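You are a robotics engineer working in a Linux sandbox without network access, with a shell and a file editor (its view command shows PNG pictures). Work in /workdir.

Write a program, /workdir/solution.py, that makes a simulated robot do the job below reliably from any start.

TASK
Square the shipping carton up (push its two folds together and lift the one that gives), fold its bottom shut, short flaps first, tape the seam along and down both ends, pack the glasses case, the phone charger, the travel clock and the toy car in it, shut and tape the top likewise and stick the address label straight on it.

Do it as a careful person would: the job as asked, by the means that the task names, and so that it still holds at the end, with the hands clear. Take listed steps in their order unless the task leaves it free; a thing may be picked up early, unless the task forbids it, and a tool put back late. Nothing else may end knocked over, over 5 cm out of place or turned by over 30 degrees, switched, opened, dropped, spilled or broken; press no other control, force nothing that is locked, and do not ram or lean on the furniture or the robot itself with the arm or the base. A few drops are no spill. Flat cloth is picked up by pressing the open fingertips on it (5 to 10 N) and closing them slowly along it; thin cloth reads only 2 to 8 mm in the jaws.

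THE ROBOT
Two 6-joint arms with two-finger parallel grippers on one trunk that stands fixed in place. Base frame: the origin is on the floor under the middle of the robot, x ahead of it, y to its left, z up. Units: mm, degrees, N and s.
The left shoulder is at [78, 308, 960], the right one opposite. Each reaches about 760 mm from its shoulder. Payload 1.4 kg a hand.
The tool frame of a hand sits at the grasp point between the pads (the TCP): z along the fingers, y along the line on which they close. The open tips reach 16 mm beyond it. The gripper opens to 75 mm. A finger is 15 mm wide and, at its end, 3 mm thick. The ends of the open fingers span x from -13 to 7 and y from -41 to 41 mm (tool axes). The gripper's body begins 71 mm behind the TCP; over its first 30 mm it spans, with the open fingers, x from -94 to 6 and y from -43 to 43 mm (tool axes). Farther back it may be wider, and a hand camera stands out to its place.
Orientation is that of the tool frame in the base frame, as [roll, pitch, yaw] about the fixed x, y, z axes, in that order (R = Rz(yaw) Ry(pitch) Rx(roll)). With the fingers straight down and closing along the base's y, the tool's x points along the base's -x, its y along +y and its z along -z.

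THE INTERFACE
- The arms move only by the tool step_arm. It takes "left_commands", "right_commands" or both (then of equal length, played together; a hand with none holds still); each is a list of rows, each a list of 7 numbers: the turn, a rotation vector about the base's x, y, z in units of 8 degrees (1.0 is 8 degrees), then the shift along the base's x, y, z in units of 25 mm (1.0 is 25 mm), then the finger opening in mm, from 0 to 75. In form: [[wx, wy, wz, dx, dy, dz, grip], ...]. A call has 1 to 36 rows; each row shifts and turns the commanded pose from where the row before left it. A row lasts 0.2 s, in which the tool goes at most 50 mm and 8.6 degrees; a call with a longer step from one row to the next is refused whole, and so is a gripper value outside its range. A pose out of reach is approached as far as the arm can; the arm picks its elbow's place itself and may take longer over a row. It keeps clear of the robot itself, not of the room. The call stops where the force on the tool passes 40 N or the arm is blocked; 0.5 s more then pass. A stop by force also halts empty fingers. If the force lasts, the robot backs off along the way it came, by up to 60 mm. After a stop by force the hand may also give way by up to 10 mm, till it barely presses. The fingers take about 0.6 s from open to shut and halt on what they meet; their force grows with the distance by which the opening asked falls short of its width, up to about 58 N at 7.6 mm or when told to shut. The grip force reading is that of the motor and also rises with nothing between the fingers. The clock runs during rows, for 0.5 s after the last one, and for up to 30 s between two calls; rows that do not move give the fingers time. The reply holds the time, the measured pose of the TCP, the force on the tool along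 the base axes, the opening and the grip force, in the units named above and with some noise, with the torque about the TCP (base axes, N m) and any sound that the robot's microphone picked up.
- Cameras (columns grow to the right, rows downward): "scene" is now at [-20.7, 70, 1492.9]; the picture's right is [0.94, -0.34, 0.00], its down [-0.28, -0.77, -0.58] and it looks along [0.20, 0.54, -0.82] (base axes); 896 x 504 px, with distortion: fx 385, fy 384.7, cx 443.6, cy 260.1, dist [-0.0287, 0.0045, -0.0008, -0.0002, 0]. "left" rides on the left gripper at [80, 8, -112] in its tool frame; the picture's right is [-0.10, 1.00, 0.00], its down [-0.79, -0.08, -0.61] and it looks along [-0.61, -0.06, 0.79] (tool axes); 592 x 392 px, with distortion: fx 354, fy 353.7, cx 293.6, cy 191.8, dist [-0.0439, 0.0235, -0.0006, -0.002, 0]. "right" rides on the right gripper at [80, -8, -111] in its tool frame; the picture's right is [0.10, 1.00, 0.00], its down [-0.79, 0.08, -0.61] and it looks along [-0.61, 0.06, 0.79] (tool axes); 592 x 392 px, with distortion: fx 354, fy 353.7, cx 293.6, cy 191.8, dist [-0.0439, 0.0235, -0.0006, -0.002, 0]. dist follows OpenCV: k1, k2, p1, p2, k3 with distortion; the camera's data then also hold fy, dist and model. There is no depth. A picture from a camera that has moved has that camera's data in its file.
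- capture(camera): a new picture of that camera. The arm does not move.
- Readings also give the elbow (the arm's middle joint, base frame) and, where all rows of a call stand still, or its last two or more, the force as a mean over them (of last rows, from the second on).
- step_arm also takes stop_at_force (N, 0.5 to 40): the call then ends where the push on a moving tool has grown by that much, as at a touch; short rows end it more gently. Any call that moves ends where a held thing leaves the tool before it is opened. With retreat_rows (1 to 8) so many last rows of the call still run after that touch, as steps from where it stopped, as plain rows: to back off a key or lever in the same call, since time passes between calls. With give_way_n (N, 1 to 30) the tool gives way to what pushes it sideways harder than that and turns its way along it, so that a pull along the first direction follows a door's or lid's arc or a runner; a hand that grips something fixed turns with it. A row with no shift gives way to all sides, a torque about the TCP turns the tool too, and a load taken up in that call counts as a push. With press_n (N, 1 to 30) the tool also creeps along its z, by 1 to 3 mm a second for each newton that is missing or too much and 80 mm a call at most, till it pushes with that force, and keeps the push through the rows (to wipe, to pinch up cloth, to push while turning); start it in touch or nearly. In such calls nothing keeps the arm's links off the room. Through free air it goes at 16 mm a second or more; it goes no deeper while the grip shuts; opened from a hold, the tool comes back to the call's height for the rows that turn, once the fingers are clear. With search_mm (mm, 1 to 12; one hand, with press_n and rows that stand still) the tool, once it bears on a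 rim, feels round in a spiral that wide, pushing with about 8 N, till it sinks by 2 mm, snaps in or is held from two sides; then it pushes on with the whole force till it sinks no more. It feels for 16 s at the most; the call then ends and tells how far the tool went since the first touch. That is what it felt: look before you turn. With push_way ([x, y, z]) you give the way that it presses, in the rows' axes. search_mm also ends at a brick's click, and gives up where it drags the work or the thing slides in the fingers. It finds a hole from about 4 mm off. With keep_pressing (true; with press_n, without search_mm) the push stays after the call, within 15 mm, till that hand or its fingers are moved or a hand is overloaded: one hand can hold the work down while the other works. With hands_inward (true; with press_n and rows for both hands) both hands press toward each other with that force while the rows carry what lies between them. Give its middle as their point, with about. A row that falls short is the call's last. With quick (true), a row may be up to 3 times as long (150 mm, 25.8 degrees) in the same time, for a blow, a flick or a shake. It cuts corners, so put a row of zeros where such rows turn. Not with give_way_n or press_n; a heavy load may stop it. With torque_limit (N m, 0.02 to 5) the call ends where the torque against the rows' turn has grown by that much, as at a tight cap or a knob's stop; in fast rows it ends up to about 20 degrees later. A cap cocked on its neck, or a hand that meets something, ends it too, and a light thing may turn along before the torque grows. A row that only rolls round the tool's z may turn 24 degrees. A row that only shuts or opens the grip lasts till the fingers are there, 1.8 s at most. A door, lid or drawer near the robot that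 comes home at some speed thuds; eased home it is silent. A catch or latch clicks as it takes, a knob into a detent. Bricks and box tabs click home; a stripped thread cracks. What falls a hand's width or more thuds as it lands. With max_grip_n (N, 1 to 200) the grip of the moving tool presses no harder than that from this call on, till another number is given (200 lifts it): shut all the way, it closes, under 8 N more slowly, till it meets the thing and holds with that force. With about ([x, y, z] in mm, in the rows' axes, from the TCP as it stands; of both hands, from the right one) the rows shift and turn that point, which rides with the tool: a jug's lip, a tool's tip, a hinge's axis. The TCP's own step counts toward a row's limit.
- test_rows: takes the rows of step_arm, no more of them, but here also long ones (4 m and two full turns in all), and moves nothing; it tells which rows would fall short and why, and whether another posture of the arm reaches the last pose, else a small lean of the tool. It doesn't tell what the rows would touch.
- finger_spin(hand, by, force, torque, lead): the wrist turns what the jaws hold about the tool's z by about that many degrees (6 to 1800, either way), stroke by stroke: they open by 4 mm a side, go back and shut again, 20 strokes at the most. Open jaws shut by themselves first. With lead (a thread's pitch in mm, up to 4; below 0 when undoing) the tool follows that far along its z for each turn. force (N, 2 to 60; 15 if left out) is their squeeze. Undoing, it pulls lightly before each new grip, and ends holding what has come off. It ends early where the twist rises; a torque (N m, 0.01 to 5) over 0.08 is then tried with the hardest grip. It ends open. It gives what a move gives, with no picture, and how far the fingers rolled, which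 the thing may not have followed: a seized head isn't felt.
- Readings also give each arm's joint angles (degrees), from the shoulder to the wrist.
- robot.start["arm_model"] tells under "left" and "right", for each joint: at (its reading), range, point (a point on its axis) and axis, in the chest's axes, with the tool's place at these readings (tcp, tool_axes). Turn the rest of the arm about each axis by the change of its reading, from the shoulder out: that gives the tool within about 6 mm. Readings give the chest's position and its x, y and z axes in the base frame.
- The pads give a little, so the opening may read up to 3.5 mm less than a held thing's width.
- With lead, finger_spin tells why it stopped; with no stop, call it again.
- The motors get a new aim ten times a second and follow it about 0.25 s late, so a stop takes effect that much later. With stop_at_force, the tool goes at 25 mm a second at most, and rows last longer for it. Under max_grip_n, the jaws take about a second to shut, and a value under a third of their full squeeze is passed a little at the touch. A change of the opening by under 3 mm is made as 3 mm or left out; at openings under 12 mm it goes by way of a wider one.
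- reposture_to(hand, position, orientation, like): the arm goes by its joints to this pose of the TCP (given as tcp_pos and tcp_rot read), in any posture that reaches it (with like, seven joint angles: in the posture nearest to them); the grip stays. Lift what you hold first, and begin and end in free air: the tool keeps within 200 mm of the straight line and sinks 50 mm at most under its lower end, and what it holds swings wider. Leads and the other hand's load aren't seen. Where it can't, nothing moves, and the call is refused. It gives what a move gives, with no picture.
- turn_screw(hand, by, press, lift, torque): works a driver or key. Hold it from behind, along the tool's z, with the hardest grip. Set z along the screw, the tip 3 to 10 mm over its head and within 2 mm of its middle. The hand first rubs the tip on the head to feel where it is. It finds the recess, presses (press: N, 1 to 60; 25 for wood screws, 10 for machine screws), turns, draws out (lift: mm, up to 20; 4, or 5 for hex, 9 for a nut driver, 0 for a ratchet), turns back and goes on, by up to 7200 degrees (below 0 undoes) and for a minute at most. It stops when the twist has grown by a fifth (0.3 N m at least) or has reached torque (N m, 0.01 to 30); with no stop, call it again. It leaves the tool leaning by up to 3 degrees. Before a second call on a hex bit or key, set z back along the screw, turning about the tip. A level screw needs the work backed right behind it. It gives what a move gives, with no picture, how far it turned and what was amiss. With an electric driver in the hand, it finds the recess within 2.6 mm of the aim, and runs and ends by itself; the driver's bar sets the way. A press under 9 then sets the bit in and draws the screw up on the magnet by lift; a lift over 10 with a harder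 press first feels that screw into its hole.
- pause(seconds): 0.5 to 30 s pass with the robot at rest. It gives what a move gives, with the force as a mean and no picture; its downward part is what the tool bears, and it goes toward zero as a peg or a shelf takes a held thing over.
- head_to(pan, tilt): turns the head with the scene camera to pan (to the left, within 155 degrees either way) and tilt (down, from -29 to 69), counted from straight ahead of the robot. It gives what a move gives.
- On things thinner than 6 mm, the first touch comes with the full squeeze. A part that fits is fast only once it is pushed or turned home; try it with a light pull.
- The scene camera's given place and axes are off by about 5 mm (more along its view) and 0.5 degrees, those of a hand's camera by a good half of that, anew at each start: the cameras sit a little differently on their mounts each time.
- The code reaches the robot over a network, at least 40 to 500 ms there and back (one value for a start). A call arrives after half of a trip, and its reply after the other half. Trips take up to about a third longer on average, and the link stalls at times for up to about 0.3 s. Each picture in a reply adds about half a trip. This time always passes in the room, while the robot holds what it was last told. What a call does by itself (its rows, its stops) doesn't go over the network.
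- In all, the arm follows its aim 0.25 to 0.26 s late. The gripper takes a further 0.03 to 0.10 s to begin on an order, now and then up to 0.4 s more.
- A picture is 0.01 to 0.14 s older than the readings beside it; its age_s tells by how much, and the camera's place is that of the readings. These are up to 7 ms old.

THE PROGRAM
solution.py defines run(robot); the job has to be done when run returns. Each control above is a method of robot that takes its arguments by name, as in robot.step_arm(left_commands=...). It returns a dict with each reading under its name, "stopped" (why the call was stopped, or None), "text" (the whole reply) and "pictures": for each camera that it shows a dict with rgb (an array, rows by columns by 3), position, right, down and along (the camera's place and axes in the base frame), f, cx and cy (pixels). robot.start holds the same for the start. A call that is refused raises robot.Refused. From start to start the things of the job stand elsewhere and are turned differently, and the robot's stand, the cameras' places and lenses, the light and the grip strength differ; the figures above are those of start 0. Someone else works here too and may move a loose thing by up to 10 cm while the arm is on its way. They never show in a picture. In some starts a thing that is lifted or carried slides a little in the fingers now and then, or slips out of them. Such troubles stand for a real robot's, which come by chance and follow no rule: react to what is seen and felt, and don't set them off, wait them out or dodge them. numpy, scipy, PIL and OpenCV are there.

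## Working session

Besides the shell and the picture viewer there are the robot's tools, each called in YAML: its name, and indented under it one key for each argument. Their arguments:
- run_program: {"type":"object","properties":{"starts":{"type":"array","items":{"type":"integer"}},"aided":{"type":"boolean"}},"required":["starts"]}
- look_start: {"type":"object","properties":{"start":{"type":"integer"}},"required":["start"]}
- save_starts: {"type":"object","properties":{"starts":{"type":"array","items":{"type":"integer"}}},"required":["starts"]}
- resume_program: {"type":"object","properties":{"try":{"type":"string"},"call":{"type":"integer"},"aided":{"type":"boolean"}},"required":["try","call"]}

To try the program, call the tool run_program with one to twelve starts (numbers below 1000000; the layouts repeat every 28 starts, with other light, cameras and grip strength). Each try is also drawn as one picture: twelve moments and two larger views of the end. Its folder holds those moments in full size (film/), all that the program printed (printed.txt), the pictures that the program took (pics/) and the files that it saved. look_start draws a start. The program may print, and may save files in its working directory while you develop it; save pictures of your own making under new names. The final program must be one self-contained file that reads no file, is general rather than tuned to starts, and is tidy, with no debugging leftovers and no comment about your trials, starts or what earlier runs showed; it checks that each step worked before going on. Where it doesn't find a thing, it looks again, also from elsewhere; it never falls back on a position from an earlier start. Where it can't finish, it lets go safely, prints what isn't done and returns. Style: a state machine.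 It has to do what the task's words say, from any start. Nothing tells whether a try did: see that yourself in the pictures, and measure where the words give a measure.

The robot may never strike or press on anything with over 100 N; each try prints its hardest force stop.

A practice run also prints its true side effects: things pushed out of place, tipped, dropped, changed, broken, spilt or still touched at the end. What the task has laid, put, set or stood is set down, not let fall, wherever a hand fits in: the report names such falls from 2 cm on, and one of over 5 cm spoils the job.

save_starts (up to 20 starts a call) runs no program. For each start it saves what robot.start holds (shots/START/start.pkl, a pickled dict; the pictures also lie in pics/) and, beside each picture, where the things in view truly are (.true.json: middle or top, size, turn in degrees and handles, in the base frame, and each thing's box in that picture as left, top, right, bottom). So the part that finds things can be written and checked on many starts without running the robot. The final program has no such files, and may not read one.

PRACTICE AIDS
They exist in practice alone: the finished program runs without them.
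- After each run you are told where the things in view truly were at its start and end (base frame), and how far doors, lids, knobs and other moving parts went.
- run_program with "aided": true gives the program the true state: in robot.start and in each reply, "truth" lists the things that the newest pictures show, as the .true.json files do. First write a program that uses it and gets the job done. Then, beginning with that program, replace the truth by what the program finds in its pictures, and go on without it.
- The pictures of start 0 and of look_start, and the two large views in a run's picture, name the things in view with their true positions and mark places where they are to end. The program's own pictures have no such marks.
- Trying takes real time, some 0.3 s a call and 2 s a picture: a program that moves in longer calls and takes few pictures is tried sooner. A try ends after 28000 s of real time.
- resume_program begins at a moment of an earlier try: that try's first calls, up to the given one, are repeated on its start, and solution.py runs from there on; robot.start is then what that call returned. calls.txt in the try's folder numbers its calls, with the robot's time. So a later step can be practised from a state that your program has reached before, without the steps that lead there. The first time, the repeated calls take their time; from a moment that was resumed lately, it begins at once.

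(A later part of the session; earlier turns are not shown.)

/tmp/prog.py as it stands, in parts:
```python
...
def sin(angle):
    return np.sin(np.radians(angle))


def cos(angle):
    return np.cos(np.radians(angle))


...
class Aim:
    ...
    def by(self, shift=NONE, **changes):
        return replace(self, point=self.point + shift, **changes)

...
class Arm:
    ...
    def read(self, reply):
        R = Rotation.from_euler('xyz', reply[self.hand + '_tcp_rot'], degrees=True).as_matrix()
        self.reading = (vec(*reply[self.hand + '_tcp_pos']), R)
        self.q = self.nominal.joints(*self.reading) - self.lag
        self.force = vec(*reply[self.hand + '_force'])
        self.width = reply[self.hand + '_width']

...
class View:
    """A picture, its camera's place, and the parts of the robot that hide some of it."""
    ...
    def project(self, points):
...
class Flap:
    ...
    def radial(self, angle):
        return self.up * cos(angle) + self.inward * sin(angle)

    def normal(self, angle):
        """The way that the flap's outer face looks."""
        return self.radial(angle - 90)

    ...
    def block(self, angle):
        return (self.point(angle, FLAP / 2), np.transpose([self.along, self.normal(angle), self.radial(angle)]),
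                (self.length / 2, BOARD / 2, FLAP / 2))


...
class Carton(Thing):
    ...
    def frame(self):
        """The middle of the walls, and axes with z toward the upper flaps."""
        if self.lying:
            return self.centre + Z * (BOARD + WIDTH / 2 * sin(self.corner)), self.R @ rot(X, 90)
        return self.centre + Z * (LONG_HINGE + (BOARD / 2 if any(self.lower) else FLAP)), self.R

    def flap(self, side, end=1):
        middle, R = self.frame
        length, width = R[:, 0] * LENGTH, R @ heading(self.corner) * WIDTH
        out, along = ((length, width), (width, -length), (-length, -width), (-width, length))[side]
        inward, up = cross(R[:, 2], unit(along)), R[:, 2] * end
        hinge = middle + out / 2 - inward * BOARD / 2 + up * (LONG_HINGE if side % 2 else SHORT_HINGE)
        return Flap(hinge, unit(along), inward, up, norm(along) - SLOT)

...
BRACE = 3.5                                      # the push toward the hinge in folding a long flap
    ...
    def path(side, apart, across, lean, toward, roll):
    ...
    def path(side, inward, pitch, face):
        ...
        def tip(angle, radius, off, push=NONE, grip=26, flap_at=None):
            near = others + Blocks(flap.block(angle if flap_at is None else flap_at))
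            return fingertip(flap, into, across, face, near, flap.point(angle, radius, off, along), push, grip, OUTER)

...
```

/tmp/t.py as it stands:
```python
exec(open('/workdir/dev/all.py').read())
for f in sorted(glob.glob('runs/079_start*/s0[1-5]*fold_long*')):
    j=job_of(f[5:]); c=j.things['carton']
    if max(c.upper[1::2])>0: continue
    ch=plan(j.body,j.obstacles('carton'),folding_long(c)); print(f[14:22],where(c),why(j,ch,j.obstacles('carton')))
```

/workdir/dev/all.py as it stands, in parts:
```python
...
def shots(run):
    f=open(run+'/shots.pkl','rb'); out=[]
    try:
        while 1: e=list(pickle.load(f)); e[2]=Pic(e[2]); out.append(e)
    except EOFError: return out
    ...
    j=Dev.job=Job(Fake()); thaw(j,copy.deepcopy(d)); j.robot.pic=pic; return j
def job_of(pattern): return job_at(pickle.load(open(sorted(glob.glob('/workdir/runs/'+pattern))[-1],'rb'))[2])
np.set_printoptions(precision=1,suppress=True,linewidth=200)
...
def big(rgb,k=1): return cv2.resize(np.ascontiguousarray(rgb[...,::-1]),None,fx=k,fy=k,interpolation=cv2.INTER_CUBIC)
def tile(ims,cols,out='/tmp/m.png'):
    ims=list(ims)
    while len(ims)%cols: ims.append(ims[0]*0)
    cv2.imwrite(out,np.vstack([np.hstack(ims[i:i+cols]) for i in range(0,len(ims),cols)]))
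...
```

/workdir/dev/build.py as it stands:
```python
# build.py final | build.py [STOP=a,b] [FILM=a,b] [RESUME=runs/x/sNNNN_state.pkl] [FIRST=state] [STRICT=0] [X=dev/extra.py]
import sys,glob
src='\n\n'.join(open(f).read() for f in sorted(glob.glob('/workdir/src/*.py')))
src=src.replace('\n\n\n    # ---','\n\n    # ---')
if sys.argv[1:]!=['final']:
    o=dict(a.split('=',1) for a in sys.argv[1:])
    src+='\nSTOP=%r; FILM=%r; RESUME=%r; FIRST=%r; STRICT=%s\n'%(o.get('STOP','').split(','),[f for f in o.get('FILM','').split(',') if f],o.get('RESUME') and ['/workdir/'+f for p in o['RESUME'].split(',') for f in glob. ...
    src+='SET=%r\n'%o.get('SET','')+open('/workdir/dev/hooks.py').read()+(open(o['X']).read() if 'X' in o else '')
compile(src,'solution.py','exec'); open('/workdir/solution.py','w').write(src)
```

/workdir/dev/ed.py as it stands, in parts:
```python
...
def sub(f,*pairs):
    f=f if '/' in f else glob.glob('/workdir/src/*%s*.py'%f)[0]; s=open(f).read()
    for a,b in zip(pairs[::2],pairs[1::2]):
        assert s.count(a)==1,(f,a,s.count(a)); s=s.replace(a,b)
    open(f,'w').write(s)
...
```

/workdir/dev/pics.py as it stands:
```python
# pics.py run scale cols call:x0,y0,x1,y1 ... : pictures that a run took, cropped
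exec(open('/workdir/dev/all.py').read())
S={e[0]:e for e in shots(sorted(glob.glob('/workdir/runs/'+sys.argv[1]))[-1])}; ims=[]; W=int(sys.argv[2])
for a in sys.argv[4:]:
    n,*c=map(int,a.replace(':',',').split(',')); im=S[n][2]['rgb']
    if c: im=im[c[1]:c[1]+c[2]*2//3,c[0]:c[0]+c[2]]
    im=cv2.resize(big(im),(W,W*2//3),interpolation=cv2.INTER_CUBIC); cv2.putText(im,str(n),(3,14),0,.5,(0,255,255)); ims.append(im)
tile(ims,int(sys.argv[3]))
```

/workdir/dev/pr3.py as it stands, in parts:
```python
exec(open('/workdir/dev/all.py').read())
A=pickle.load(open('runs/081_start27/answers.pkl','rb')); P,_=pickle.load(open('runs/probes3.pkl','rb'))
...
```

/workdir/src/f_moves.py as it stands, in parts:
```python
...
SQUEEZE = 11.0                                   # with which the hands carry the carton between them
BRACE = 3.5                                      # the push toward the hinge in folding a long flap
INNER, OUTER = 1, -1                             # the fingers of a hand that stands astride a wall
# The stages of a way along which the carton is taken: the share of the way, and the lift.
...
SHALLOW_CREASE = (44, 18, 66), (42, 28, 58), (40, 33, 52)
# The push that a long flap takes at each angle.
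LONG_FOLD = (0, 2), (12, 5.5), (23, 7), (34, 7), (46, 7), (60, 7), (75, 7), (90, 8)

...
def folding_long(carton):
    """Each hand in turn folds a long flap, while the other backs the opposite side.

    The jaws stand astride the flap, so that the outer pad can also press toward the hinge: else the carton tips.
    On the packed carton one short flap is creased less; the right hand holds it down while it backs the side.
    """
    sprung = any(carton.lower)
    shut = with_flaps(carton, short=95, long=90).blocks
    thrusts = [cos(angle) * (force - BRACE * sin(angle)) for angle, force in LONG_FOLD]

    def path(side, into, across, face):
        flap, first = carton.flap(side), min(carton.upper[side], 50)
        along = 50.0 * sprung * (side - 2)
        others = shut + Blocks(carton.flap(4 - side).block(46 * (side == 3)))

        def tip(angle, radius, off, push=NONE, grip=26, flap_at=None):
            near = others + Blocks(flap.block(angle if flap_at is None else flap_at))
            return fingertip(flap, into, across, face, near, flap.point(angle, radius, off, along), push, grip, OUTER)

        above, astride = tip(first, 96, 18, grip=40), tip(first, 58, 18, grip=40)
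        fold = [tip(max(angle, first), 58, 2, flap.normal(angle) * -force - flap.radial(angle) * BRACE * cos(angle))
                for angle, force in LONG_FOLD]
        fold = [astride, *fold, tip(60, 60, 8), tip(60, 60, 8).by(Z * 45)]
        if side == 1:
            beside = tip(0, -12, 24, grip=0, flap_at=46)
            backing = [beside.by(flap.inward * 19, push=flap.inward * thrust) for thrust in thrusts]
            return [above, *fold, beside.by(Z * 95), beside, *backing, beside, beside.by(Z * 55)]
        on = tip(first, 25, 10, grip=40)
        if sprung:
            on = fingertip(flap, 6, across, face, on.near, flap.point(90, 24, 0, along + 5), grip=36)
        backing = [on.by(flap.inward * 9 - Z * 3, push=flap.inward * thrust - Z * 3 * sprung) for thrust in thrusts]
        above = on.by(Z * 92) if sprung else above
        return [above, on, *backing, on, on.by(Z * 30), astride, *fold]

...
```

```bash
cd /workdir && sed -i 's/>0: continue/>1: continue/' /tmp/t.py && python3 /tmp/t.py; grep -h -A3 "== fold_long" runs/079_start*/log.txt | grep plan | cut -c1-120 | head -20
```

```text
29/s0126 (453 -11 -62) l[13 36 -1] -30:lo2@12 10:hi3@0 23:near5@14
29/s0484 (505 -108 -42) l[33 37 -1] -52:lo2@12
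30/s0125 (467 170 -88) l[ 8 25  1] -81:hi3@0 -63:lo2@12 24:near15@4
30/s0509 (455 -10 -47) l[22 40  0] 16:lo2@12 17:arm5@9 23:near27@2 | r[21 -5  0] 15:near9@2 17:arm6@9
31/s0116 (455 106 -112) l[ 8 25  1] -96:lo2@12 -86:hi3@11
33/s0123 (453 82 -105) l[ 8 25  1] -90:hi3@11 -89:lo2@12
34/s0138 (514 -11 -108) l[12 38  1] -157:lo2@12 -59:hi3@11 17:ob32@12
35/s0211 (444 161 -66) l[16 38  0] -4:hi5@9 -3:near14@14 22:arm2@8 | r[23 38  0] 20:lo2@23 20:near7@1 22:arm1@8
36/s0123 (465 186 -79) l[10 27 -1] -67:lo2@12 -65:hi3@0
37/s0158 (468 195 -115) l[  9 -27   1] -93:lo2@12 -91:hi3@11
38/s0167 (403 89 -60) l[25 40  0] 23:hi3@12 23:arm5@9 24:lo2@12 | r[21  9  0] 21:near9@1 23:arm1@9
38/s0507 (433 11 -45) l[25 33  0] 18:arm15@7 19:lo2@12 | r[20 -2  0] 15:near9@2 18:arm4@9
39/s0141 (456 131 -66) l[21 38  1] -28:hi3@12 -3:near14@14 15:lo2@12
40/s0123 (448 38 -118) l[ 8 25  1] -112:lo2@12 -74:hi3@11
  plan l 21/16 [ 18 -44 229] r 25/24 [ 33   8 120  -2   0]
  plan l 14/10 [ 32 -44 246] r 14/13 [ 25  -9 162   3   0]
  plan l 25/25 [ 43 -14   0] r 23/19 [ 29 -29   0]
  plan l 22/17 [ 35 -43 130] r 15/15 [ 28  -1 179   3   0]
  plan l 23/20 [ 27 -30 256] r 15/15 [ 27  -2 172  -5   0]
  plan l 25/24 [ 30 -23 237] r 15/15 [ 28  -1 178  -6   0]
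  plan l 25/24 [ 42 -21   0] r 25/22 [ 37 -30   0]
  plan l 25/23 [ 27 -23 245] r 25/25 [ 31   4 131   1   0]
  plan l 25/24 [ 27 -23 235] r 25/25 [ 31   0 125   0   0]
  plan l 25/25 [ 43 -14   0] r 25/25 [ 45 -14   0]
  plan l 25/23 [ 25 -27 217] r 25/23 [ 32   2 317   0   0]
  plan l 25/24 [ 26 -24 200] r 25/23 [ 32   1 313  -4   0]
  plan l 21/20 [37 10  0] r 25/24 [44 19  0]
  plan l 25/23 [ 26 -27 256] r 25/25 [ 31   0 125   0   0]
  plan l 25/22 [ 24 -33 242] r 25/25 [ 31   4 131   1   0]
  plan l 14/7 [ 10 -45 223] r 25/23 [ 37   9 125  -5   0]
  plan l 19/14 [28 34  0] r 25/25 [46  7  0]
  plan l 25/21 [ 31 -29   0] r 25/24 [ 45 -19   0]
  plan l 25/22 [ 21 -37 224] r 25/24 [ 34   7 123   7   0]
  plan l 25/21 [ 21 -38 221] r 25/23 [ 37  10 130  -4   0]
```

```bash
cd /workdir && python3 - <<'E'
import sys; sys.path.insert(0,'/workdir/dev')
from ed import *
sub('f_moves','*fold, beside.by(Z * 95), beside, *backing, beside, beside.by(Z * 55)]','*fold, tip(0, 74, 8, grip=0, flap_at=46), beside, *backing, beside, beside]','tip(first, 96, 18','tip(first, 92, 18')
E
python3 dev/build.py STOP=tape RESUME='079_start31/s0089*,079_start33/s0098*,079_start40/s0095*,079_start30/s0479*' FILM=fold_long_flaps && echo ok
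```

```text
ok
```

resume_program:
  try: "079_start31"
  call: 89
  aided: true

```text
start 31: the program ran to its end; ended at 351 s after 100 calls; force stops 0; side effects: lp carton is still touched; lp carton back bottom is still touched; lp carton front bottom is still touched; picture: runs/082_start31/film.png
truly, at the start (base frame, mm): glasses case middle [478.0, -279.0, 762.0], turned -87.0 degrees; shipping carton inside top [429.0, 145.0, 818.0], turned -112.0 degrees; phone charger middle [386.0, -203.0, 758.0], turned -93.0 degrees; travel clock middle [383.0, -278.0, 772.0], turned -84.0 degrees; toy car middle [385.0, -356.0, 763.0], turned -86.0 degrees; address label middle [600.0, -232.0, 815.0], turned -75.0 degrees; shipping carton back bottom flap middle [332.0, 23.0, 751.0], turned to 0.0 degrees (shut 90.0, open 0.0); shipping carton right bottom flap middle [322.0, -11.0, 744.0], turned to -0.0 degrees (shut 90.0, open 0.0); lost property tray middle [432.0, -280.0, 747.0], turned -89.0 degrees; shipping carton front bottom flap middle [388.0, 162.0, 742.0], turned to 0.0 degrees (shut 90.0, open 0.0); shipping carton back wall middle [414.0, -10.0, 751.0], turned to 178.0 degrees (shut 90.0, open 0.0); shipping carton right wall middle [401.0, -43.0, 744.0], turned to 2.0 degrees (shut 90.0, open 0.0); shipping carton left bottom flap middle [404.0, 193.0, 748.0], turned to 0.0 degrees (shut 90.0, open 0.0); shipping carton right top flap middle [480.0, -74.0, 744.0], turned to -0.0 degrees (shut 90.0, open 0.0); shipping carton left wall middle [483.0, 162.0, 748.0], turned to 2.0 degrees (shut 90.0, open 0.0); shipping carton back top flap middle [497.0, -43.0, 751.0], turned to 0.0 degrees (shut 90.0, open 0.0)
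truly, at the end (base frame, mm): shipping carton middle [373.0, 35.0, 938.0], turned -48.0 degrees; glasses case middle [478.0, -279.0, 762.0], turned -87.0 degrees; shipping carton inside top [434.0, 90.0, 971.0], turned -48.0 degrees; phone charger middle [386.0, -203.0, 758.0], turned -93.0 degrees; travel clock middle [384.0, -278.0, 772.0], turned -84.0 degrees; toy car middle [385.0, -356.0, 763.0], turned -86.0 degrees; shipping carton back bottom flap middle [505.0, 148.0, 1002.0], turned to -15.1 degrees (shut 90.0, open 0.0); shipping carton front bottom flap middle [379.0, 40.0, 1026.0], turned to -5.1 degrees (shut 90.0, open 0.0); shipping carton back wall middle [489.0, 133.0, 917.0], turned to 92.0 degrees (shut 90.0, open 0.0); shipping carton left bottom flap middle [385.0, 142.0, 976.0], turned to 86.9 degrees (shut 90.0, open 0.0); shipping carton right bottom flap middle [486.0, 35.0, 975.0], turned to 87.3 degrees (shut 90.0, open 0.0); shipping carton left wall middle [356.0, 167.0, 928.0], turned to 88.0 degrees (shut 90.0, open 0.0); shipping carton front top flap middle [364.0, 27.0, 850.0], turned to 1.0 degrees (shut 90.0, open 0.0); shipping carton left top flap middle [347.0, 160.0, 844.0], turned to 0.0 degrees (shut 90.0, open 0.0); red tape gun middle [458.0, 379.0, 769.0], turned -4.0 degrees; carton leaflet middle [815.0, -3.0, 873.0], turned -81.0 degrees
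truly, parts that move: shipping carton back bottom flap turns from 90 (shut) to 0 (open) degrees: 0 at the start, -15.1 to 9.5 on the way, -15.1 at the end; shipping carton right bottom flap turns from 90 (shut) to 0 (open) degrees: -0 at the start, -0 to 164.1 on the way, 87.3 at the end; shipping carton front bottom flap turns from 90 (shut) to 0 (open) degrees: 0 at the start, -5.1 to 3.4 on the way, -5.1 at the end; shipping carton back wall turns from 90 (shut) to 0 (open) degrees: 178 at the start, 87.6 to 178 on the way, 92 at the end; shipping carton right wall turns from 90 (shut) to 0 (open) degrees: 2 at the start, 2 to 92.4 on the way, 92.4 at the end; shipping carton left bottom flap turns from 90 (shut) to 0 (open) degrees: 0 at the start, 0 to 163.4 on the way, 86.9 at the end; shipping carton right top flap turns from 90 (shut) to 0 (open) degrees: -0 at the start, -0 to -0 on the way, -0 at the end; shipping carton left wall turns from 90 (shut) to 0 (open) degrees: 2 at the start, 2 to 92.4 on the way, 88 at the end
189 fold_long_flaps the arm was stopped (stopped in row 8 (left hand):
```

```bash
cd /workdir; dev/L 31 130
```

```text
resumed 89 fold_short_flaps 0.8
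== fold_short_flaps 89 t 0 cpu 0.4
  plan l 25/20 [50 23  1 -3  0] r 25/21 [-19  52   0   0   1]
96 perf l -2,-1,-1 p0 w40 r 0,1,-2 p0 w40 rw=88 C=389,130,866/-111/90
  seen 98 (460 103 -110.3) S c90 [0 0 0 0] -> (453 105 -110.2) S c88 [0 0 0 0] 0.80 err [-8.  4.  1.] 0.8 
  seen 98 (460 103 -110.3) S c73 [0 0 0 0] -> (453 105 -110.2) S c88 [0 0 0 0] 0.80 err [-8.  4.  1.] 0.8 
  plan l 18/17 [11 21  0] r 18/17 [ 11 -22   0]
102 insi l -3,-5,-1 p2 w75 r 2,6,2 p2 w75 lbf=3 rbf=4 rw=87 C=391,133,866/-111/90
103 insi l -1,0,0 p4 w75 r 2,4,2 p4 w75 lbf=13 rbf=16 rw=87 C=391,133,866/-111/90
104 insi l -1,0,1 p4 w75 r 2,2,4 p4 w75 lbf=28 rbf=28 rw=87 C=392,133,866/-111/90
105 insi l -2,-1,1 p4 w75 r 3,4,4 p3 w75 lbf=45 rbf=44 rw=87 C=392,133,866/-111/90
106 insi l -3,-2,-1 p4 w75 r 3,3,5 p3 w75 lbf=62 rbf=56 rw=87 C=392,133,866/-111/90
107 insi l -3,-1,1 p4 w75 r 4,5,4 p4 w75 lbf=75 rbf=72 rw=87 C=392,132,866/-111/90
108 insi l -3,-1,1 p4 w75 r 4,6,0 p4 w75 rw=87 C=392,132,866/-111/90
109 insi l -2,-3,-1 p3 w60 r 3,4,-1 p3 w60 lbf=123 rbf=122 rw=87 C=392,132,866/-111/90
110 insi l -3,-3,0 p3 w40 r 3,5,4 p3 w40 lbf=142 rbf=139 rw=87 C=392,132,866/-111/90
111 insi l -2,0,-2 p3 w30 r 0,1,-5 p3 w29 lbf=152 rbf=154 rw=87 C=391,133,866/-111/90
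112 insi l -2,0,-5 p2 w19 r -1,-1,-9 p3 w19 lbf=163 rbf=164 rw=87 C=391,132,866/-111/90
113 insi l -3,-3,-4 p2 w34 r 1,3,-5 p2 w35 lbf=151 rbf=151 rw=87 C=391,132,866/-111/90
114 insi l -1,-5,0 p0 w64 r 3,5,0 p0 w64 lbf=123 rbf=122 rw=87 C=391,134,866/-111/90
115 insi l 0,-3,-1 p0 w74 r -2,1,-5 p0 w75 lbf=97 rbf=98 rw=87 C=391,134,866/-111/90
116 insi l 0,-2,-1 p0 w74 r -2,2,-3 p0 w75 lbf=97 rbf=98 rw=87 C=391,134,866/-111/90
  seen 118 (453 105 -110.2) S c90 [89  0 89  0] -> (452 106 -112.6) S c90 [92  0 94  0] 0.82 err [-10.   2.   1.] -1.6 lbf=97
  seen 118 (453 105 -110.2) S c88 [0 0 0 0] -> (454 107 -111.9) S c88 [0 0 0 0] 0.63 err [-7.  4.  1.] -0.9 lbf=97
== fold_long_flaps 118 t 257.0 cpu 33.6
  plan l 25/24 [ 42 -21   0] r 15/12 [ 37 -37   0]
123 perf l 1,1,-4 p0 w74 r 1,2,2 p0 w75 rbf=94 rw=87 C=391,145,866/-115/90
125 perf l -3,-6,-2 p11 w75 r 2,6,7 p11 w75 lbf=87 rbf=88 C=387,136,867/-115/90
127 perf l -1,-6,-1 p11 w75 r 3,7,5 p11 w75 lbf=87 rbf=88 rw=92 C=388,136,875/-115/90
129 perf l 2,-7,-3 p11 w75 r 0,10,7 p11 w75 lbf=87 rbf=88 rw=92 C=380,113,876/-99/90
131 perf l 2,-5,0 p11 w75 r -2,9,7 p11 w75 lbf=87 rbf=88 rw=92 C=377,90,877/-82/89
133 perf l 3,-3,1 p11 w75 r -5,8,4 p11 w75 lbf=87 rbf=88 rw=92 C=379,67,877/-66/90
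135 perf l 4,-2,2 p11 w75 r -7,6,4 p11 w75 lbf=87 rbf=88 C=388,47,878/-49/90
137 perf l 4,-2,1 p11 w75 r -6,7,9 p11 w75 lbf=87 rbf=88 C=388,46,870/-49/89
139 perf l 4,-2,1 p11 w75 r -6,7,10 p11 w75 lbf=87 rbf=88 C=388,46,867/-49/90
141 perf l 3,-1,2 p0 w74 r 0,4,5 p0 w75 lbf=87 rbf=88 C=388,46,866/-48/90
143 perf l 3,-2,3 p0 w74 r 1,2,2 p0 w75 lbf=87 rbf=88 C=388,46,866/-48/90
  seen 147 (439 101 -45.4) S c90 [92  0 94  0] -> (440 100 -47.9) S c90 [92  0 94  0] 0.81 err [-5.  3.  1.] 0.1 lbf=87
  seen 147 (452 106 -112.6) S c90 [92  0 94  0] -> (462 102 -123.8) S c90 [92  0 94  0] 0.31 err [10. 98.  1.] -75.8 lbf=87
  plan l 22/17 [29 37  0] r 20/20 [ 23 -11   0]
154 insi l 0,-1,-1 p0 w40 r -1,0,3 p0 w40 lbf=87 rbf=88 C=388,46,866/-48/90
156 insi l -4,1,-11 p4 w26 r 0,3,4 p2 w40 lbf=87 rbf=88 C=388,46,867/-48/90
158 insi l 0,5,-11 p5 w26 r 1,3,4 p4 w40 kbf=6 fbf=3 lbf=87 rbf=88 C=388,46,866/-48/90
160 insi l 7,9,-8 p6 w26 r 2,3,4 p4 w40 kbf=8 fbf=3 lbf=87 rbf=88 C=388,46,866/-48/90
162 insi l 14,13,-5 p6 w26 r 0,2,3 p3 w40 kbf=10 fbf=3 lbf=87 rbf=88 C=387,45,866/-48/90
164 insi l 19,15,-5 p7 w26 r -4,-2,1 p2 w40 kbf=9 fbf=3 ftf=5 lbf=87 rbf=88 C=382,41,866/-48/90
166 insi l 26,20,-1 p7 w26 r -6,-3,1 p1 w40 kbf=7 fbf=3 ftf=6 lbf=87 rbf=88 C=381,40,866/-48/90
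168 insi l 32,24,-4 p8 w26 r -8,-4,0 p1 w40 fbf=3 ftf=5 lbf=87 rbf=88 C=379,39,866/-48/90
170 insi l 32,24,-4 p8 w26 r -8,-4,0 p1 w40 fbf=3 ftf=5 lbf=87 rbf=88 C=379,39,866/-48/90
172 insi l 31,24,-4 p8 w26 r -8,-4,0 p2 w40 fbf=3 ftf=5 lbf=87 rbf=88 C=379,39,866/-48/90
174 insi l 31,24,-4 p9 w26 r -7,-5,0 p2 w40 fbf=3 ftf=5 lbf=87 rbf=88 C=379,39,866/-48/90
176 insi l 34,24,10 p10 w27 r -9,-6,-1 p0 w40 ktf=-4 fbf=3 ftf=6 lbf=87 rbf=88 C=378,38,866/-48/90
178 insi l 33,24,10 p11 w27 r -9,-6,-1 p0 w40 ktf=-4 fbf=3 ftf=7 lbf=87 rbf=88 C=378,37,866/-48/90
180 insi l 33,24,10 p13 w27 r -9,-6,-1 p0 w40 ktf=-4 fbf=3 ftf=7 lbf=87 rbf=88 C=378,37,866/-48/90
182 insi l 32,24,9 p14 w27 r -9,-6,-1 p0 w40 ktf=-4 fbf=3 ftf=7 lbf=87 rbf=88 C=378,37,866/-48/90
184 insi l 15,14,-10 p0 w27 r -12,-8,-4 p0 w40 kbf=-6 lbf=87 rbf=88 C=374,32,869/-46/86
186 insi l 15,14,-9 p0 w27 r -11,-8,-2 p0 w40 kbf=-9 lbf=87 rbf=88 C=377,35,905/-45/83
  >> 188 stopped in row 8 (left hand): the held thing left the tool; the commanded pose is now the measured one
188 insi l 0,0,0 p0 w6 r 0,0,0 p0 w40 kbf=-15 fbf=-5 lbf=87 rbf=87 C=373,35,938/-48/98
SETBACK the arm was stopped (stopped in row 8 (left hand): the held thing left the tool; the commanded pose is now the measured on
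```

```bash
cd /workdir && python3 dev/pics.py 082_start31 440 3 155:520,100,300 157:520,100,300 161:520,100,300 165:520,100,300 177:520,100,300 187:520,100,300
```

```text
(no output)
```

View /tmp/m.png

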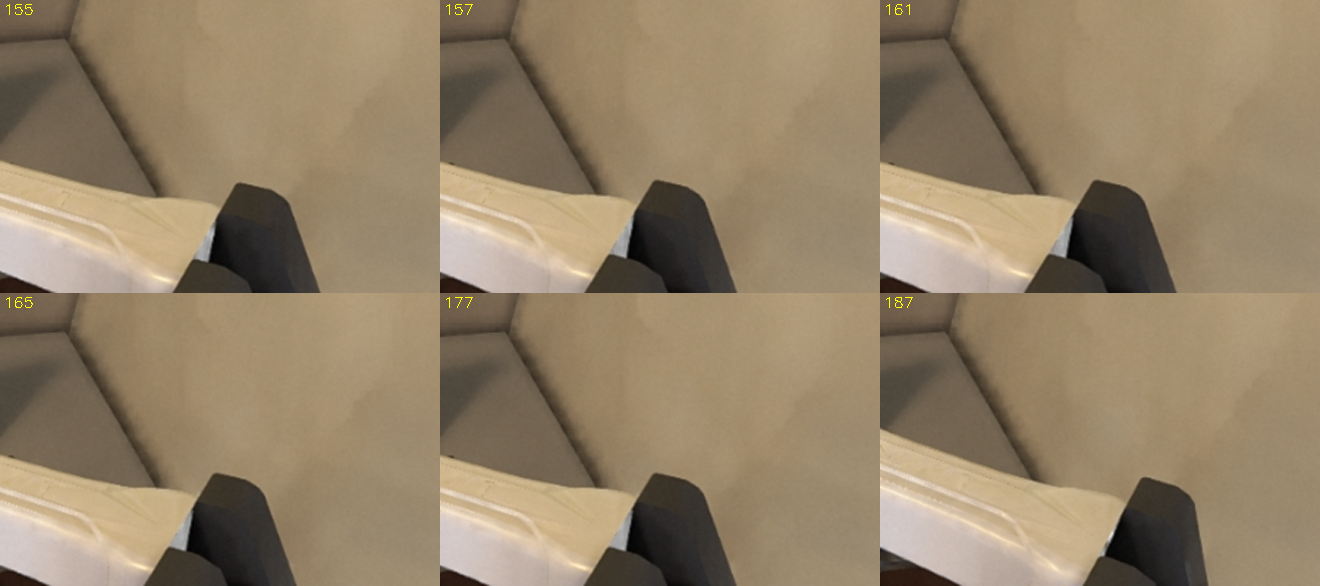

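```bash
cd /workdir && cat > dev/cf.py <<'E'
# cf.py run width cols size calls... : scene pictures cropped round the carton (size in px); a-b[/step] gives ranges
exec(open('/workdir/dev/all.py').read())
S={e[0]:e for e in shots(sorted(glob.glob('/workdir/runs/'+sys.argv[1]))[-1])}; ims=[]; W=int(sys.argv[2]); w=int(sys.argv[4]); N=[]
for a in sys.argv[5:]:
    m=re.match(r'(\d+)-(\d+)/?(\d*)',a); N+=[n for n in S if int(m[1])<=n<=int(m[2]) and S[n][1]=='scene'][::int(m[3] or 1)] if m else [int(a)]
for n in N:
    im=S[n][2]['rgb']
    if S[n][1]=='scene':
        v=View(S[n][2],np.zeros((0,4))); c=v.project(S[n][3]['job']['things']['carton'].frame[0]+Z*60); im=cv2.getRectSubPix(im,(w,w*3//4),tuple(map(float,c)))
    im=cv2.resize(big(im),(W,W*3//4),interpolation=cv2.INTER_CUBIC); cv2.putText(im,str(n),(3,14),0,.5,(0,255,255)); ims.append(im)
tile(ims,int(sys.argv[3]))
E
python3 dev/cf.py 082_start31 400 3 240 155 157 161 165 177 187
```

```text
(no output)
```

View /tmp/m.png

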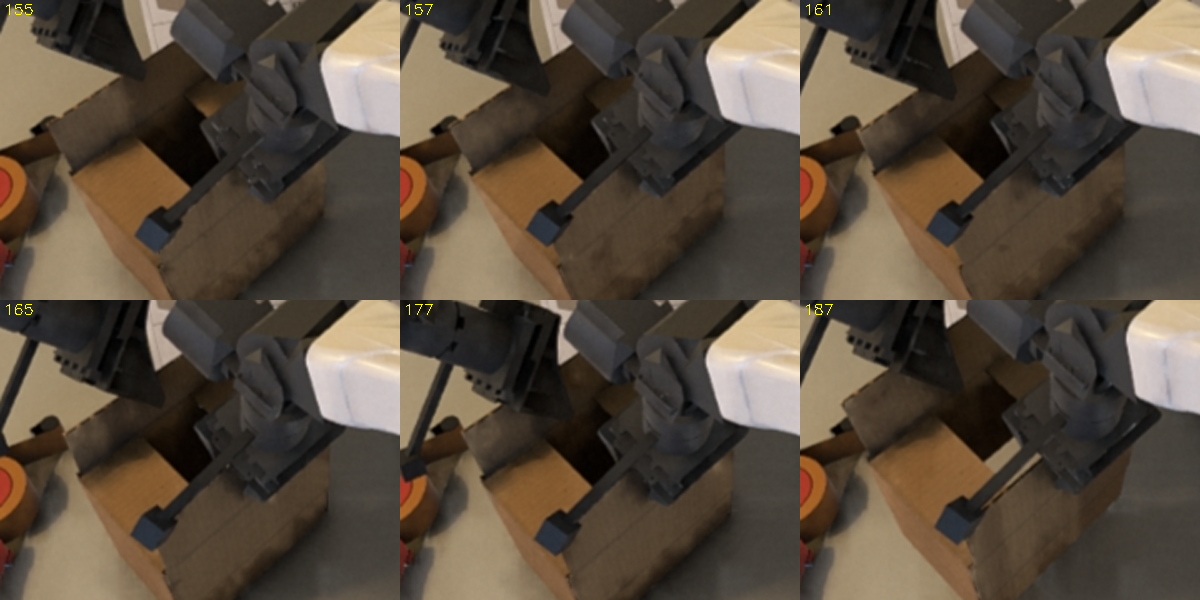

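```bash
cd /workdir && python3 - <<'E'
import sys; sys.path.insert(0,'/workdir/dev')
from ed import *
sub('f_moves','''# The push that a long flap takes at each angle.
LONG_FOLD = (0, 2), (12, 5.5), (23, 7), (34, 7), (46, 7), (60, 7), (75, 7), (90, 8)''','''# The stages of folding a long flap: its angle, the push on its face and toward its hinge, and the jaws' opening.
LONG_FOLD = ((0, 3, 0, 48), (12, 5.5, 2, 48), (23, 7, 3, 48), (34, 7, 3, 48), (46, 7, 2.5, 44), (60, 7, 1.5, 38),
             (75, 7, 0, 28), (90, 8, 0, 22))''','''BRACE = 3.5                                      # the push toward the hinge in folding a long flap
''','','[cos(angle) * (force - BRACE * sin(angle)) for angle, force in LONG_FOLD]','[force * cos(angle) - brace * sin(angle) for angle, force, brace, _ in LONG_FOLD]',
'tip(first, 92, 18, grip=40), tip(first, 58, 18, grip=40)','tip(first, 92, 18, grip=48), tip(first, 61, 18, grip=48)',
'''58, 2, flap.normal(angle) * -force - flap.radial(angle) * BRACE * cos(angle))
                for angle, force in LONG_FOLD]''','''61, 2, flap.normal(angle) * -force - flap.radial(angle) * brace, grip)
                for angle, force, brace, grip in LONG_FOLD]''','tip(first, 25, 10, grip=40)','tip(first, 25, 10, grip=48)','block(46 * (side == 3))','block(36 * (side == 3))')
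E
python3 dev/build.py STOP=tape RESUME='082_start31/s0118*' && echo ok
```

```text
ok
```

resume_program:
  try: "082_start31"
  call: 118
  aided: true

```text
start 31: the program ran to its end; ended at 356 s after 43 calls; force stops 0; side effects: lp carton is still touched; lp carton back bottom is still touched; lp carton front bottom is still touched; picture: runs/083_start31/film.png
truly, at the start (base frame, mm): glasses case middle [478.0, -279.0, 762.0], turned -87.0 degrees; shipping carton inside top [429.0, 145.0, 818.0], turned -112.0 degrees; phone charger middle [386.0, -203.0, 758.0], turned -93.0 degrees; travel clock middle [383.0, -278.0, 772.0], turned -84.0 degrees; toy car middle [385.0, -356.0, 763.0], turned -86.0 degrees; address label middle [600.0, -232.0, 815.0], turned -75.0 degrees; shipping carton back bottom flap middle [332.0, 23.0, 751.0], turned to 0.0 degrees (shut 90.0, open 0.0); shipping carton right bottom flap middle [322.0, -11.0, 744.0], turned to -0.0 degrees (shut 90.0, open 0.0); lost property tray middle [432.0, -280.0, 747.0], turned -89.0 degrees; shipping carton front bottom flap middle [388.0, 162.0, 742.0], turned to 0.0 degrees (shut 90.0, open 0.0); shipping carton back wall middle [414.0, -10.0, 751.0], turned to 178.0 degrees (shut 90.0, open 0.0); shipping carton right wall middle [401.0, -43.0, 744.0], turned to 2.0 degrees (shut 90.0, open 0.0); shipping carton left bottom flap middle [404.0, 193.0, 748.0], turned to 0.0 degrees (shut 90.0, open 0.0); shipping carton right top flap middle [480.0, -74.0, 744.0], turned to -0.0 degrees (shut 90.0, open 0.0); shipping carton left wall middle [483.0, 162.0, 748.0], turned to 2.0 degrees (shut 90.0, open 0.0); shipping carton back top flap middle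 [497.0, -43.0, 751.0], turned to 0.0 degrees (shut 90.0, open 0.0)
truly, at the end (base frame, mm): shipping carton middle [410.0, 24.0, 866.0], turned -46.0 degrees; shipping carton inside top [466.0, 78.0, 909.0], turned -46.0 degrees; phone charger middle [386.0, -203.0, 758.0], turned -93.0 degrees; travel clock middle [384.0, -278.0, 772.0], turned -84.0 degrees; address label middle [600.0, -232.0, 815.0], turned -75.0 degrees; shipping carton back bottom flap middle [535.0, 136.0, 949.0], turned to -17.5 degrees (shut 90.0, open 0.0); shipping carton front bottom flap middle [408.0, 22.0, 955.0], turned to -8.7 degrees (shut 90.0, open 0.0); shipping carton back wall middle [525.0, 126.0, 863.0], turned to 92.5 degrees (shut 90.0, open 0.0); shipping carton left bottom flap middle [416.0, 128.0, 913.0], turned to 86.9 degrees (shut 90.0, open 0.0); shipping carton right bottom flap middle [521.0, 24.0, 913.0], turned to 87.2 degrees (shut 90.0, open 0.0); shipping carton left wall middle [390.0, 156.0, 864.0], turned to 87.5 degrees (shut 90.0, open 0.0); shipping carton front top flap middle [408.0, 22.0, 778.0], turned to -1.1 degrees (shut 90.0, open 0.0); shipping carton back top flap middle [515.0, 116.0, 776.0], turned to 18.4 degrees (shut 90.0, open 0.0); shipping carton left top flap middle [389.0, 154.0, 780.0], turned to 0.1 degrees (shut 90.0, open 0.0); red tape gun middle [458.0, 379.0, 769.0], turned -4.0 degrees; carton leaflet middle [815.0, -3.0, 873.0], turned -81.0 degrees
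truly, parts that move: shipping carton back bottom flap turns from 90 (shut) to 0 (open) degrees: 0 at the start, -18.7 to 15.1 on the way, -17.5 at the end; shipping carton right bottom flap turns from 90 (shut) to 0 (open) degrees: -0 at the start, -0 to 164.1 on the way, 87.2 at the end; shipping carton front bottom flap turns from 90 (shut) to 0 (open) degrees: 0 at the start, -9 to 5.9 on the way, -8.7 at the end; shipping carton back wall turns from 90 (shut) to 0 (open) degrees: 178 at the start, 87.6 to 178 on the way, 92.5 at the end; shipping carton right wall turns from 90 (shut) to 0 (open) degrees: 2 at the start, 2 to 92.4 on the way, 91.2 at the end; shipping carton left bottom flap turns from 90 (shut) to 0 (open) degrees: 0 at the start, 0 to 163.4 on the way, 86.9 at the end; shipping carton right top flap turns from 90 (shut) to 0 (open) degrees: -0 at the start, -0 to -0 on the way, -0 at the end; shipping carton left wall turns from 90 (shut) to 0 (open) degrees: 2 at the start, 2 to 91.2 on the way, 87.5 at the end
161 fold_long_flaps the arm was stopped (stopped in row 3 (right hand)
```

```bash
cd /workdir; dev/L 31 130 | grep -v perf | sed 's/lbf=8. rbf=8. //'
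```

```text
resumed 118 fold_long_flaps 0.6
== fold_long_flaps 118 t 0 cpu 0.4
  plan l 25/24 [ 42 -21   0] r 15/12 [ 38 -38   0]
  seen 128 (444 69 -45.6) S c90 [92  0 94  0] -> (444 70 -47.6) S c90 [92  0 94  0] 0.85 err [-6.  4.  1.] 1.4 lbf=87
  seen 128 (452 106 -112.6) S c90 [92  0 94  0] -> (444 68 -113.5) S c90 [92  0 94  0] 0.31 err [-21.  85.   1.] -64.5 lbf=87
  plan l 11/8 [25 32  0] r 11/8 [33 -2  0]
135 insi l 0,0,-2 p0 w48 r -1,0,0 p0 w48 lbf=87 C=394,14,866/-49/90
136 insi l -3,-3,-1 p3 w48 r 4,6,4 p3 w48 kbf=5 lbf=87 C=397,17,866/-48/90
137 insi l 1,1,-2 p5 w48 r 4,6,5 p4 w48 kbf=10 fbf=3 lbf=87 C=397,16,866/-48/90
138 insi l 5,6,0 p7 w48 r 4,6,5 p3 w48 kbf=14 fbf=4 lbf=87 C=396,16,866/-48/90
139 insi l 11,10,-2 p8 w48 r 1,3,3 p2 w48 kbf=15 fbf=4 ftf=4 lbf=87 C=394,13,866/-48/90
140 insi l 18,15,-4 p9 w46 r -2,0,1 p1 w48 kbf=14 fbf=4 ftf=6 lbf=87 C=391,11,866/-48/90
141 insi l 27,22,-7 p9 w38 r -3,-2,-1 p1 w48 kbf=10 fbf=5 ftf=8 lbf=87 C=388,9,866/-47/90
142 insi l 30,27,-8 p10 w28 r -6,-6,-3 p1 w48 kbf=4 fbf=5 ftf=7 lbf=87 C=385,5,866/-46/90
143 insi l 30,27,-10 p10 w28 r -6,-6,-3 p2 w48 kbf=4 fbf=5 ftf=7 lbf=87 C=385,5,866/-46/90
144 insi l 30,27,-10 p10 w28 r -6,-6,-3 p3 w48 kbf=4 fbf=5 ftf=7 lbf=87 C=385,5,866/-46/90
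145 insi l 30,27,-10 p10 w28 r -6,-6,-2 p3 w48 kbf=4 fbf=5 ftf=7 lbf=87 C=385,5,866/-46/90
146 insi l 33,28,5 p11 w23 r -7,-8,-3 p0 w48 kbf=4 fbf=4 ftf=3 lbf=87 C=386,3,866/-45/90
147 insi l 16,13,-7 p0 w26 r -7,-11,-6 p0 w48 kbf=-5 lbf=87 C=386,0,868/-44/83
148 insi l 17,14,-7 p0 w26 r -6,-9,-4 p0 w48 kbf=-8 lbf=87 C=389,5,904/-45/79
149 insi l -9,-8,-2 p0 w3 r 5,5,4 p0 w48 kbf=-18 fbf=-9 lbf=87 C=382,8,941/-48/96
150 insi l -3,-11,23 p0 w3 r 6,5,4 p0 w48 kbf=-16 fbf=-6 lbf=87 C=395,19,892/-49/100
151 insi l 1,-7,25 p3 w3 r 7,9,7 p3 w48 kbf=-15 lbf=87 C=387,12,889/-48/98
152 insi l 1,-6,25 p4 w3 r -2,2,-5 p4 w48 kbf=-15 fbf=4 lbf=87 C=389,12,890/-48/99
153 insi l 5,-4,24 p4 w3 r -6,-4,-10 p6 w48 kbf=-14 fbf=6 lbf=87 C=394,14,887/-48/98
154 insi l 10,0,23 p3 w3 r -9,-9,-10 p6 w48 kbf=-14 fbf=6 lbf=87 C=401,18,883/-47/97
155 insi l 12,3,22 p3 w3 r -17,-16,-20 p5 w44 kbf=-12 lbf=87 C=403,20,884/-47/97
156 insi l 11,2,22 p5 w3 r -17,-16,-20 p5 w44 kbf=-12 lbf=87 C=403,20,884/-47/97
157 insi l 10,2,23 p6 w3 r -17,-16,-20 p5 w44 kbf=-13 lbf=87 C=403,19,883/-47/97
158 insi l 8,0,23 p7 w3 r -19,-18,-21 p5 w44 kbf=-14 lbf=87 C=401,18,882/-47/97
159 insi l 9,0,22 p6 w3 r -26,-25,-21 p5 w39 kbf=-15 lbf=87 C=402,19,878/-47/95
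160 insi l 9,1,21 p5 w3 r -31,-30,-18 p5 w28 kbf=-19 fbf=-3 lbf=87 C=405,20,866/-47/92
  >> 161 stopped in row 3 (right hand): the held thing left the tool; the commanded pose is now the measured one
161 insi l 0,0,0 p0 w3 r 0,0,0 p0 w22 kbf=-18 fbf=-9 lbf=87 C=410,24,866/-46/91
SETBACK the arm was stopped (stopped in row 3 (right hand): the held thing left the tool; the commanded pose is now the measured o
```

```bash
cd /workdir && for s in 31 29 36 35; do echo "-- $s"; awk '/== fold_long/{f++} f==1' runs/079_start$s/log.txt | grep insi | head -17 | cut -c1-110 | sed 's/insi //; s/ w[0-9]*//g'; done
```

```text
-- 31
131 l 0,0,-2 p0 r 0,0,0 p0 lbf=82 rbf=80 rw=87 C=374,-52,866/-46/90
132 l -2,-3,-2 p2 r 3,1,2 p2 kbf=3 lbf=81 rbf=80 rw=88 C=377,-50,866/-47/90
133 l -1,-1,1 p5 r 4,2,2 p5 kbf=11 lbf=81 rbf=80 C=377,-50,866/-48/89
134 l 2,2,-1 p6 r 4,2,2 p5 kbf=17 lbf=81 rbf=81 C=377,-50,866/-48/89
135 l 8,5,-1 p7 r 1,-1,0 p4 kbf=18 lbf=81 rbf=81 C=375,-52,866/-48/88
136 l 14,9,-7 p8 r -6,-5,-5 p3 kbf=18 ftf=4 lbf=81 rbf=81 C=369,-57,866/-48/86
137 l 24,16,-9 p9 r -8,-6,-7 p3 kbf=18 ftf=10 lbf=81 rbf=81 C=366,-59,865/-49/90
138 l 24,16,-10 p9 r -8,-5,-6 p4 kbf=18 ftf=10 lbf=81 rbf=81 C=366,-59,865/-49/90
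139 l 24,17,-11 p10 r -7,-5,-6 p6 kbf=18 ftf=10 lbf=81 rbf=81 C=366,-59,865/-49/90
140 l 24,17,-12 p11 r -7,-5,-6 p7 kbf=18 ftf=10 lbf=81 rbf=81 C=366,-59,865/-49/90
141 l 32,30,-24 p11 r -8,-6,-7 p5 kbf=7 lbf=81 rbf=80 C=365,-60,866/-49/90
142 l 32,30,-24 p10 r -8,-5,-6 p6 kbf=7 lbf=81 rbf=80 C=365,-60,866/-49/90
143 l 32,30,-23 p8 r -8,-5,-6 p6 kbf=7 lbf=81 rbf=80 C=365,-60,866/-49/90
144 l 33,30,-23 p7 r -8,-5,-6 p6 kbf=7 lbf=81 rbf=80 C=365,-60,866/-49/90
145 l 35,25,-8 p6 r -13,-9,-10 p0 kbf=6 ftf=5 lbf=81 rbf=80 rw=88 C=362,-63,866/-49/90
146 l 9,8,-5 p0 r -9,-5,-6 p0 kbf=6 fbf=4 lbf=81 rbf=80 rw=88 C=358,-68,872/-46/80
147 l 0,-1,-2 p0 r -6,-4,-4 p0 kbf=6 lbf=81 rbf=80 rw=88 C=359,-73,866/-46/90
-- 29
133 l 0,0,2 p0 r -1,2,0 p0 lbf=82 rbf=84 rw=87 C=393,-42,866/-61/90
134 l -2,-1,3 p2 r 5,7,6 p2 kbf=4 lbf=82 rbf=84 rw=88 C=397,-40,866/-61/88
135 l -1,1,4 p5 r 5,7,6 p4 kbf=12 lbf=82 rbf=84 rw=88 C=397,-39,866/-61/87
136 l 0,1,4 p7 r 5,7,6 p4 kbf=21 lbf=82 rbf=84 C=397,-39,866/-62/87
137 l 6,4,5 p7 r 3,6,5 p4 kbf=24 lbf=82 rbf=85 C=394,-41,866/-63/88
138 l 4,3,4 p8 r 3,6,4 p4 kbf=25 ftf=3 lbf=82 rbf=85 C=394,-41,866/-63/88
139 l 10,6,6 p9 r -1,4,2 p3 kbf=27 ftf=10 lbf=82 rbf=85 C=389,-43,866/-63/90
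140 l 6,4,4 p11 r -1,4,1 p3 kbf=31 ftf=10 lbf=83 rbf=86 C=389,-43,865/-63/90
141 l -12,3,-22 p12 r -1,4,1 p2 kbf=79 ftf=7 C=389,-43,866/-61/90
142 l -5,6,-18 p10 r -1,4,1 p1 ftf=5 C=389,-43,866/-61/90
143 l 0,6,-3 p10 r -1,4,1 p0 ftf=4 rw=89 C=390,-43,866/-61/90
144 l 3,0,2 p0 r 1,3,2 p0 kbf=54 lbf=88 rw=87 C=392,-42,866/-61/90
145 l 1,0,3 p0 r 1,3,2 p0 kbf=49 lbf=87 rw=87 C=392,-42,866/-61/90
146 l 1,0,2 p0 r 3,4,2 p0 kbf=49 lbf=87 rw=87 C=392,-42,866/-61/90
147 l 1,0,1 p0 r 3,4,2 p0 kbf=49 lbf=87 rw=87 C=392,-42,866/-61/90
148 l -1,-1,-1 p2 r 5,7,6 p2 kbf=48 fbf=5 lbf=86 rbf=89 rw=88 C=390,-44,867/-61/90
149 l -2,-2,-1 p5 r 5,8,7 p4 kbf=48 fbf=14 lbf=86 rbf=88 rw=88 C=388,-42,870/-62/91
-- 36
137 l 0,0,-1 p0 r 0,2,-1 p0 lbf=83 rbf=84 C=419,95,866/-42/90
138 l 0,0,0 p2 r 4,4,6 p2 kbf=5 lbf=83 rbf=84 rw=88 C=419,95,866/-42/90
139 l -1,2,0 p5 r 5,5,7 p5 kbf=13 lbf=83 rbf=84 rw=88 C=419,96,866/-42/89
140 l -5,0,-1 p7 r 4,4,6 p5 kbf=26 lbf=83 rbf=85 C=418,95,866/-42/88
141 l 1,6,1 p7 r 3,3,5 p4 kbf=28 lbf=83 rbf=85 C=417,93,866/-42/89
142 l 0,2,-4 p7 r 1,1,4 p3 kbf=44 ftf=5 lbf=86 rbf=87 C=415,91,866/-42/90
143 l -1,2,-8 p7 r 1,1,3 p2 kbf=62 ftf=5 lbf=88 rbf=88 C=415,91,866/-42/90
144 l 2,5,-1 p6 r 0,1,3 p1 kbf=71 ftf=5 lbf=88 rbf=89 C=415,92,866/-42/90
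145 l 2,6,-2 p7 r 0,1,1 p0 ftf=5 C=415,92,866/-42/90
146 l 0,0,1 p0 r 0,2,1 p0 kbf=52 lbf=86 rbf=88 rw=89 C=412,88,866/-42/90
147 l -1,0,-3 p0 r 1,2,1 p0 kbf=46 lbf=85 rbf=88 rw=89 C=412,88,866/-42/90
148 l -1,1,-3 p0 r 1,2,0 p0 kbf=46 lbf=85 rbf=88 rw=89 C=412,88,866/-42/90
149 l -1,1,-3 p0 r 2,2,1 p0 kbf=46 lbf=85 rbf=88 rw=89 C=412,88,866/-42/90
150 l 0,0,-1 p2 r 5,5,4 p2 kbf=45 fbf=4 lbf=85 rbf=88 rw=89 C=415,90,868/-42/90
151 l -2,-1,-2 p5 r 7,4,6 p5 kbf=45 fbf=15 lbf=85 rbf=88 rw=89 C=415,89,871/-42/92
152 l -2,-2,-2 p6 r 5,2,5 p5 kbf=45 fbf=24 lbf=85 rbf=88 rw=89 C=414,89,870/-42/91
153 l -3,-2,-2 p5 r 4,-1,2 p5 kbf=45 fbf=34 lbf=86 rbf=87 C=415,88,867/-42/90
-- 35
219 l 1,0,0 p0 r 0,0,2 p0 lbf=85 rw=87 C=363,135,866/-65/90
220 l 0,-2,-2 p2 r 0,0,2 p2 kbf=4 lbf=84 rw=87 C=358,134,866/-65/90
221 l 1,0,-1 p5 r 2,1,2 p5 kbf=13 lbf=84 rw=87 C=358,134,866/-63/88
222 l 0,-1,-3 p7 r 2,1,2 p6 kbf=26 lbf=84 rbf=88 rw=87 C=358,134,866/-63/89
223 l 1,0,-5 p7 r 1,1,2 p5 kbf=37 lbf=84 rbf=88 rw=88 C=358,134,866/-63/89
224 l 3,2,-7 p6 r 1,1,2 p4 kbf=48 lbf=85 rbf=89 rw=88 C=357,134,866/-63/90
225 l 5,3,-4 p6 r 1,1,2 p2 kbf=60 lbf=86 rbf=89 rw=87 C=357,134,866/-62/90
226 l 6,3,-5 p6 r 0,0,2 p1 kbf=75 lbf=88 rw=87 C=357,133,866/-62/90
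227 l 7,3,-2 p7 r 0,0,1 p0 rw=87 C=357,133,866/-62/90
228 l 5,1,-1 p0 r 0,-1,-2 p0 kbf=56 rw=87 C=356,133,866/-62/90
229 l 0,0,-2 p0 r 0,-1,-2 p0 kbf=46 rw=87 C=356,133,866/-62/90
230 l 0,0,-3 p0 r -1,-1,-3 p0 kbf=46 rw=87 C=356,133,866/-62/90
231 l 0,0,-3 p0 r -1,-1,-3 p0 kbf=46 rw=87 C=356,133,866/-62/90
232 l -1,-1,-6 p2 r 0,2,3 p2 kbf=46 fbf=4 rw=87 C=352,133,867/-63/90
233 l -3,-1,-5 p5 r 2,4,6 p5 kbf=46 fbf=15 lbf=88 rbf=89 rw=88 C=351,135,871/-64/92
234 l -3,-1,-5 p6 r 0,2,0 p7 kbf=46 fbf=25 lbf=88 rbf=88 rw=88 C=351,134,870/-64/91
235 l -2,-1,-5 p5 r -2,0,-3 p6 kbf=46 fbf=36 lbf=88 rbf=88 rw=88 C=351,134,868/-64/90
```

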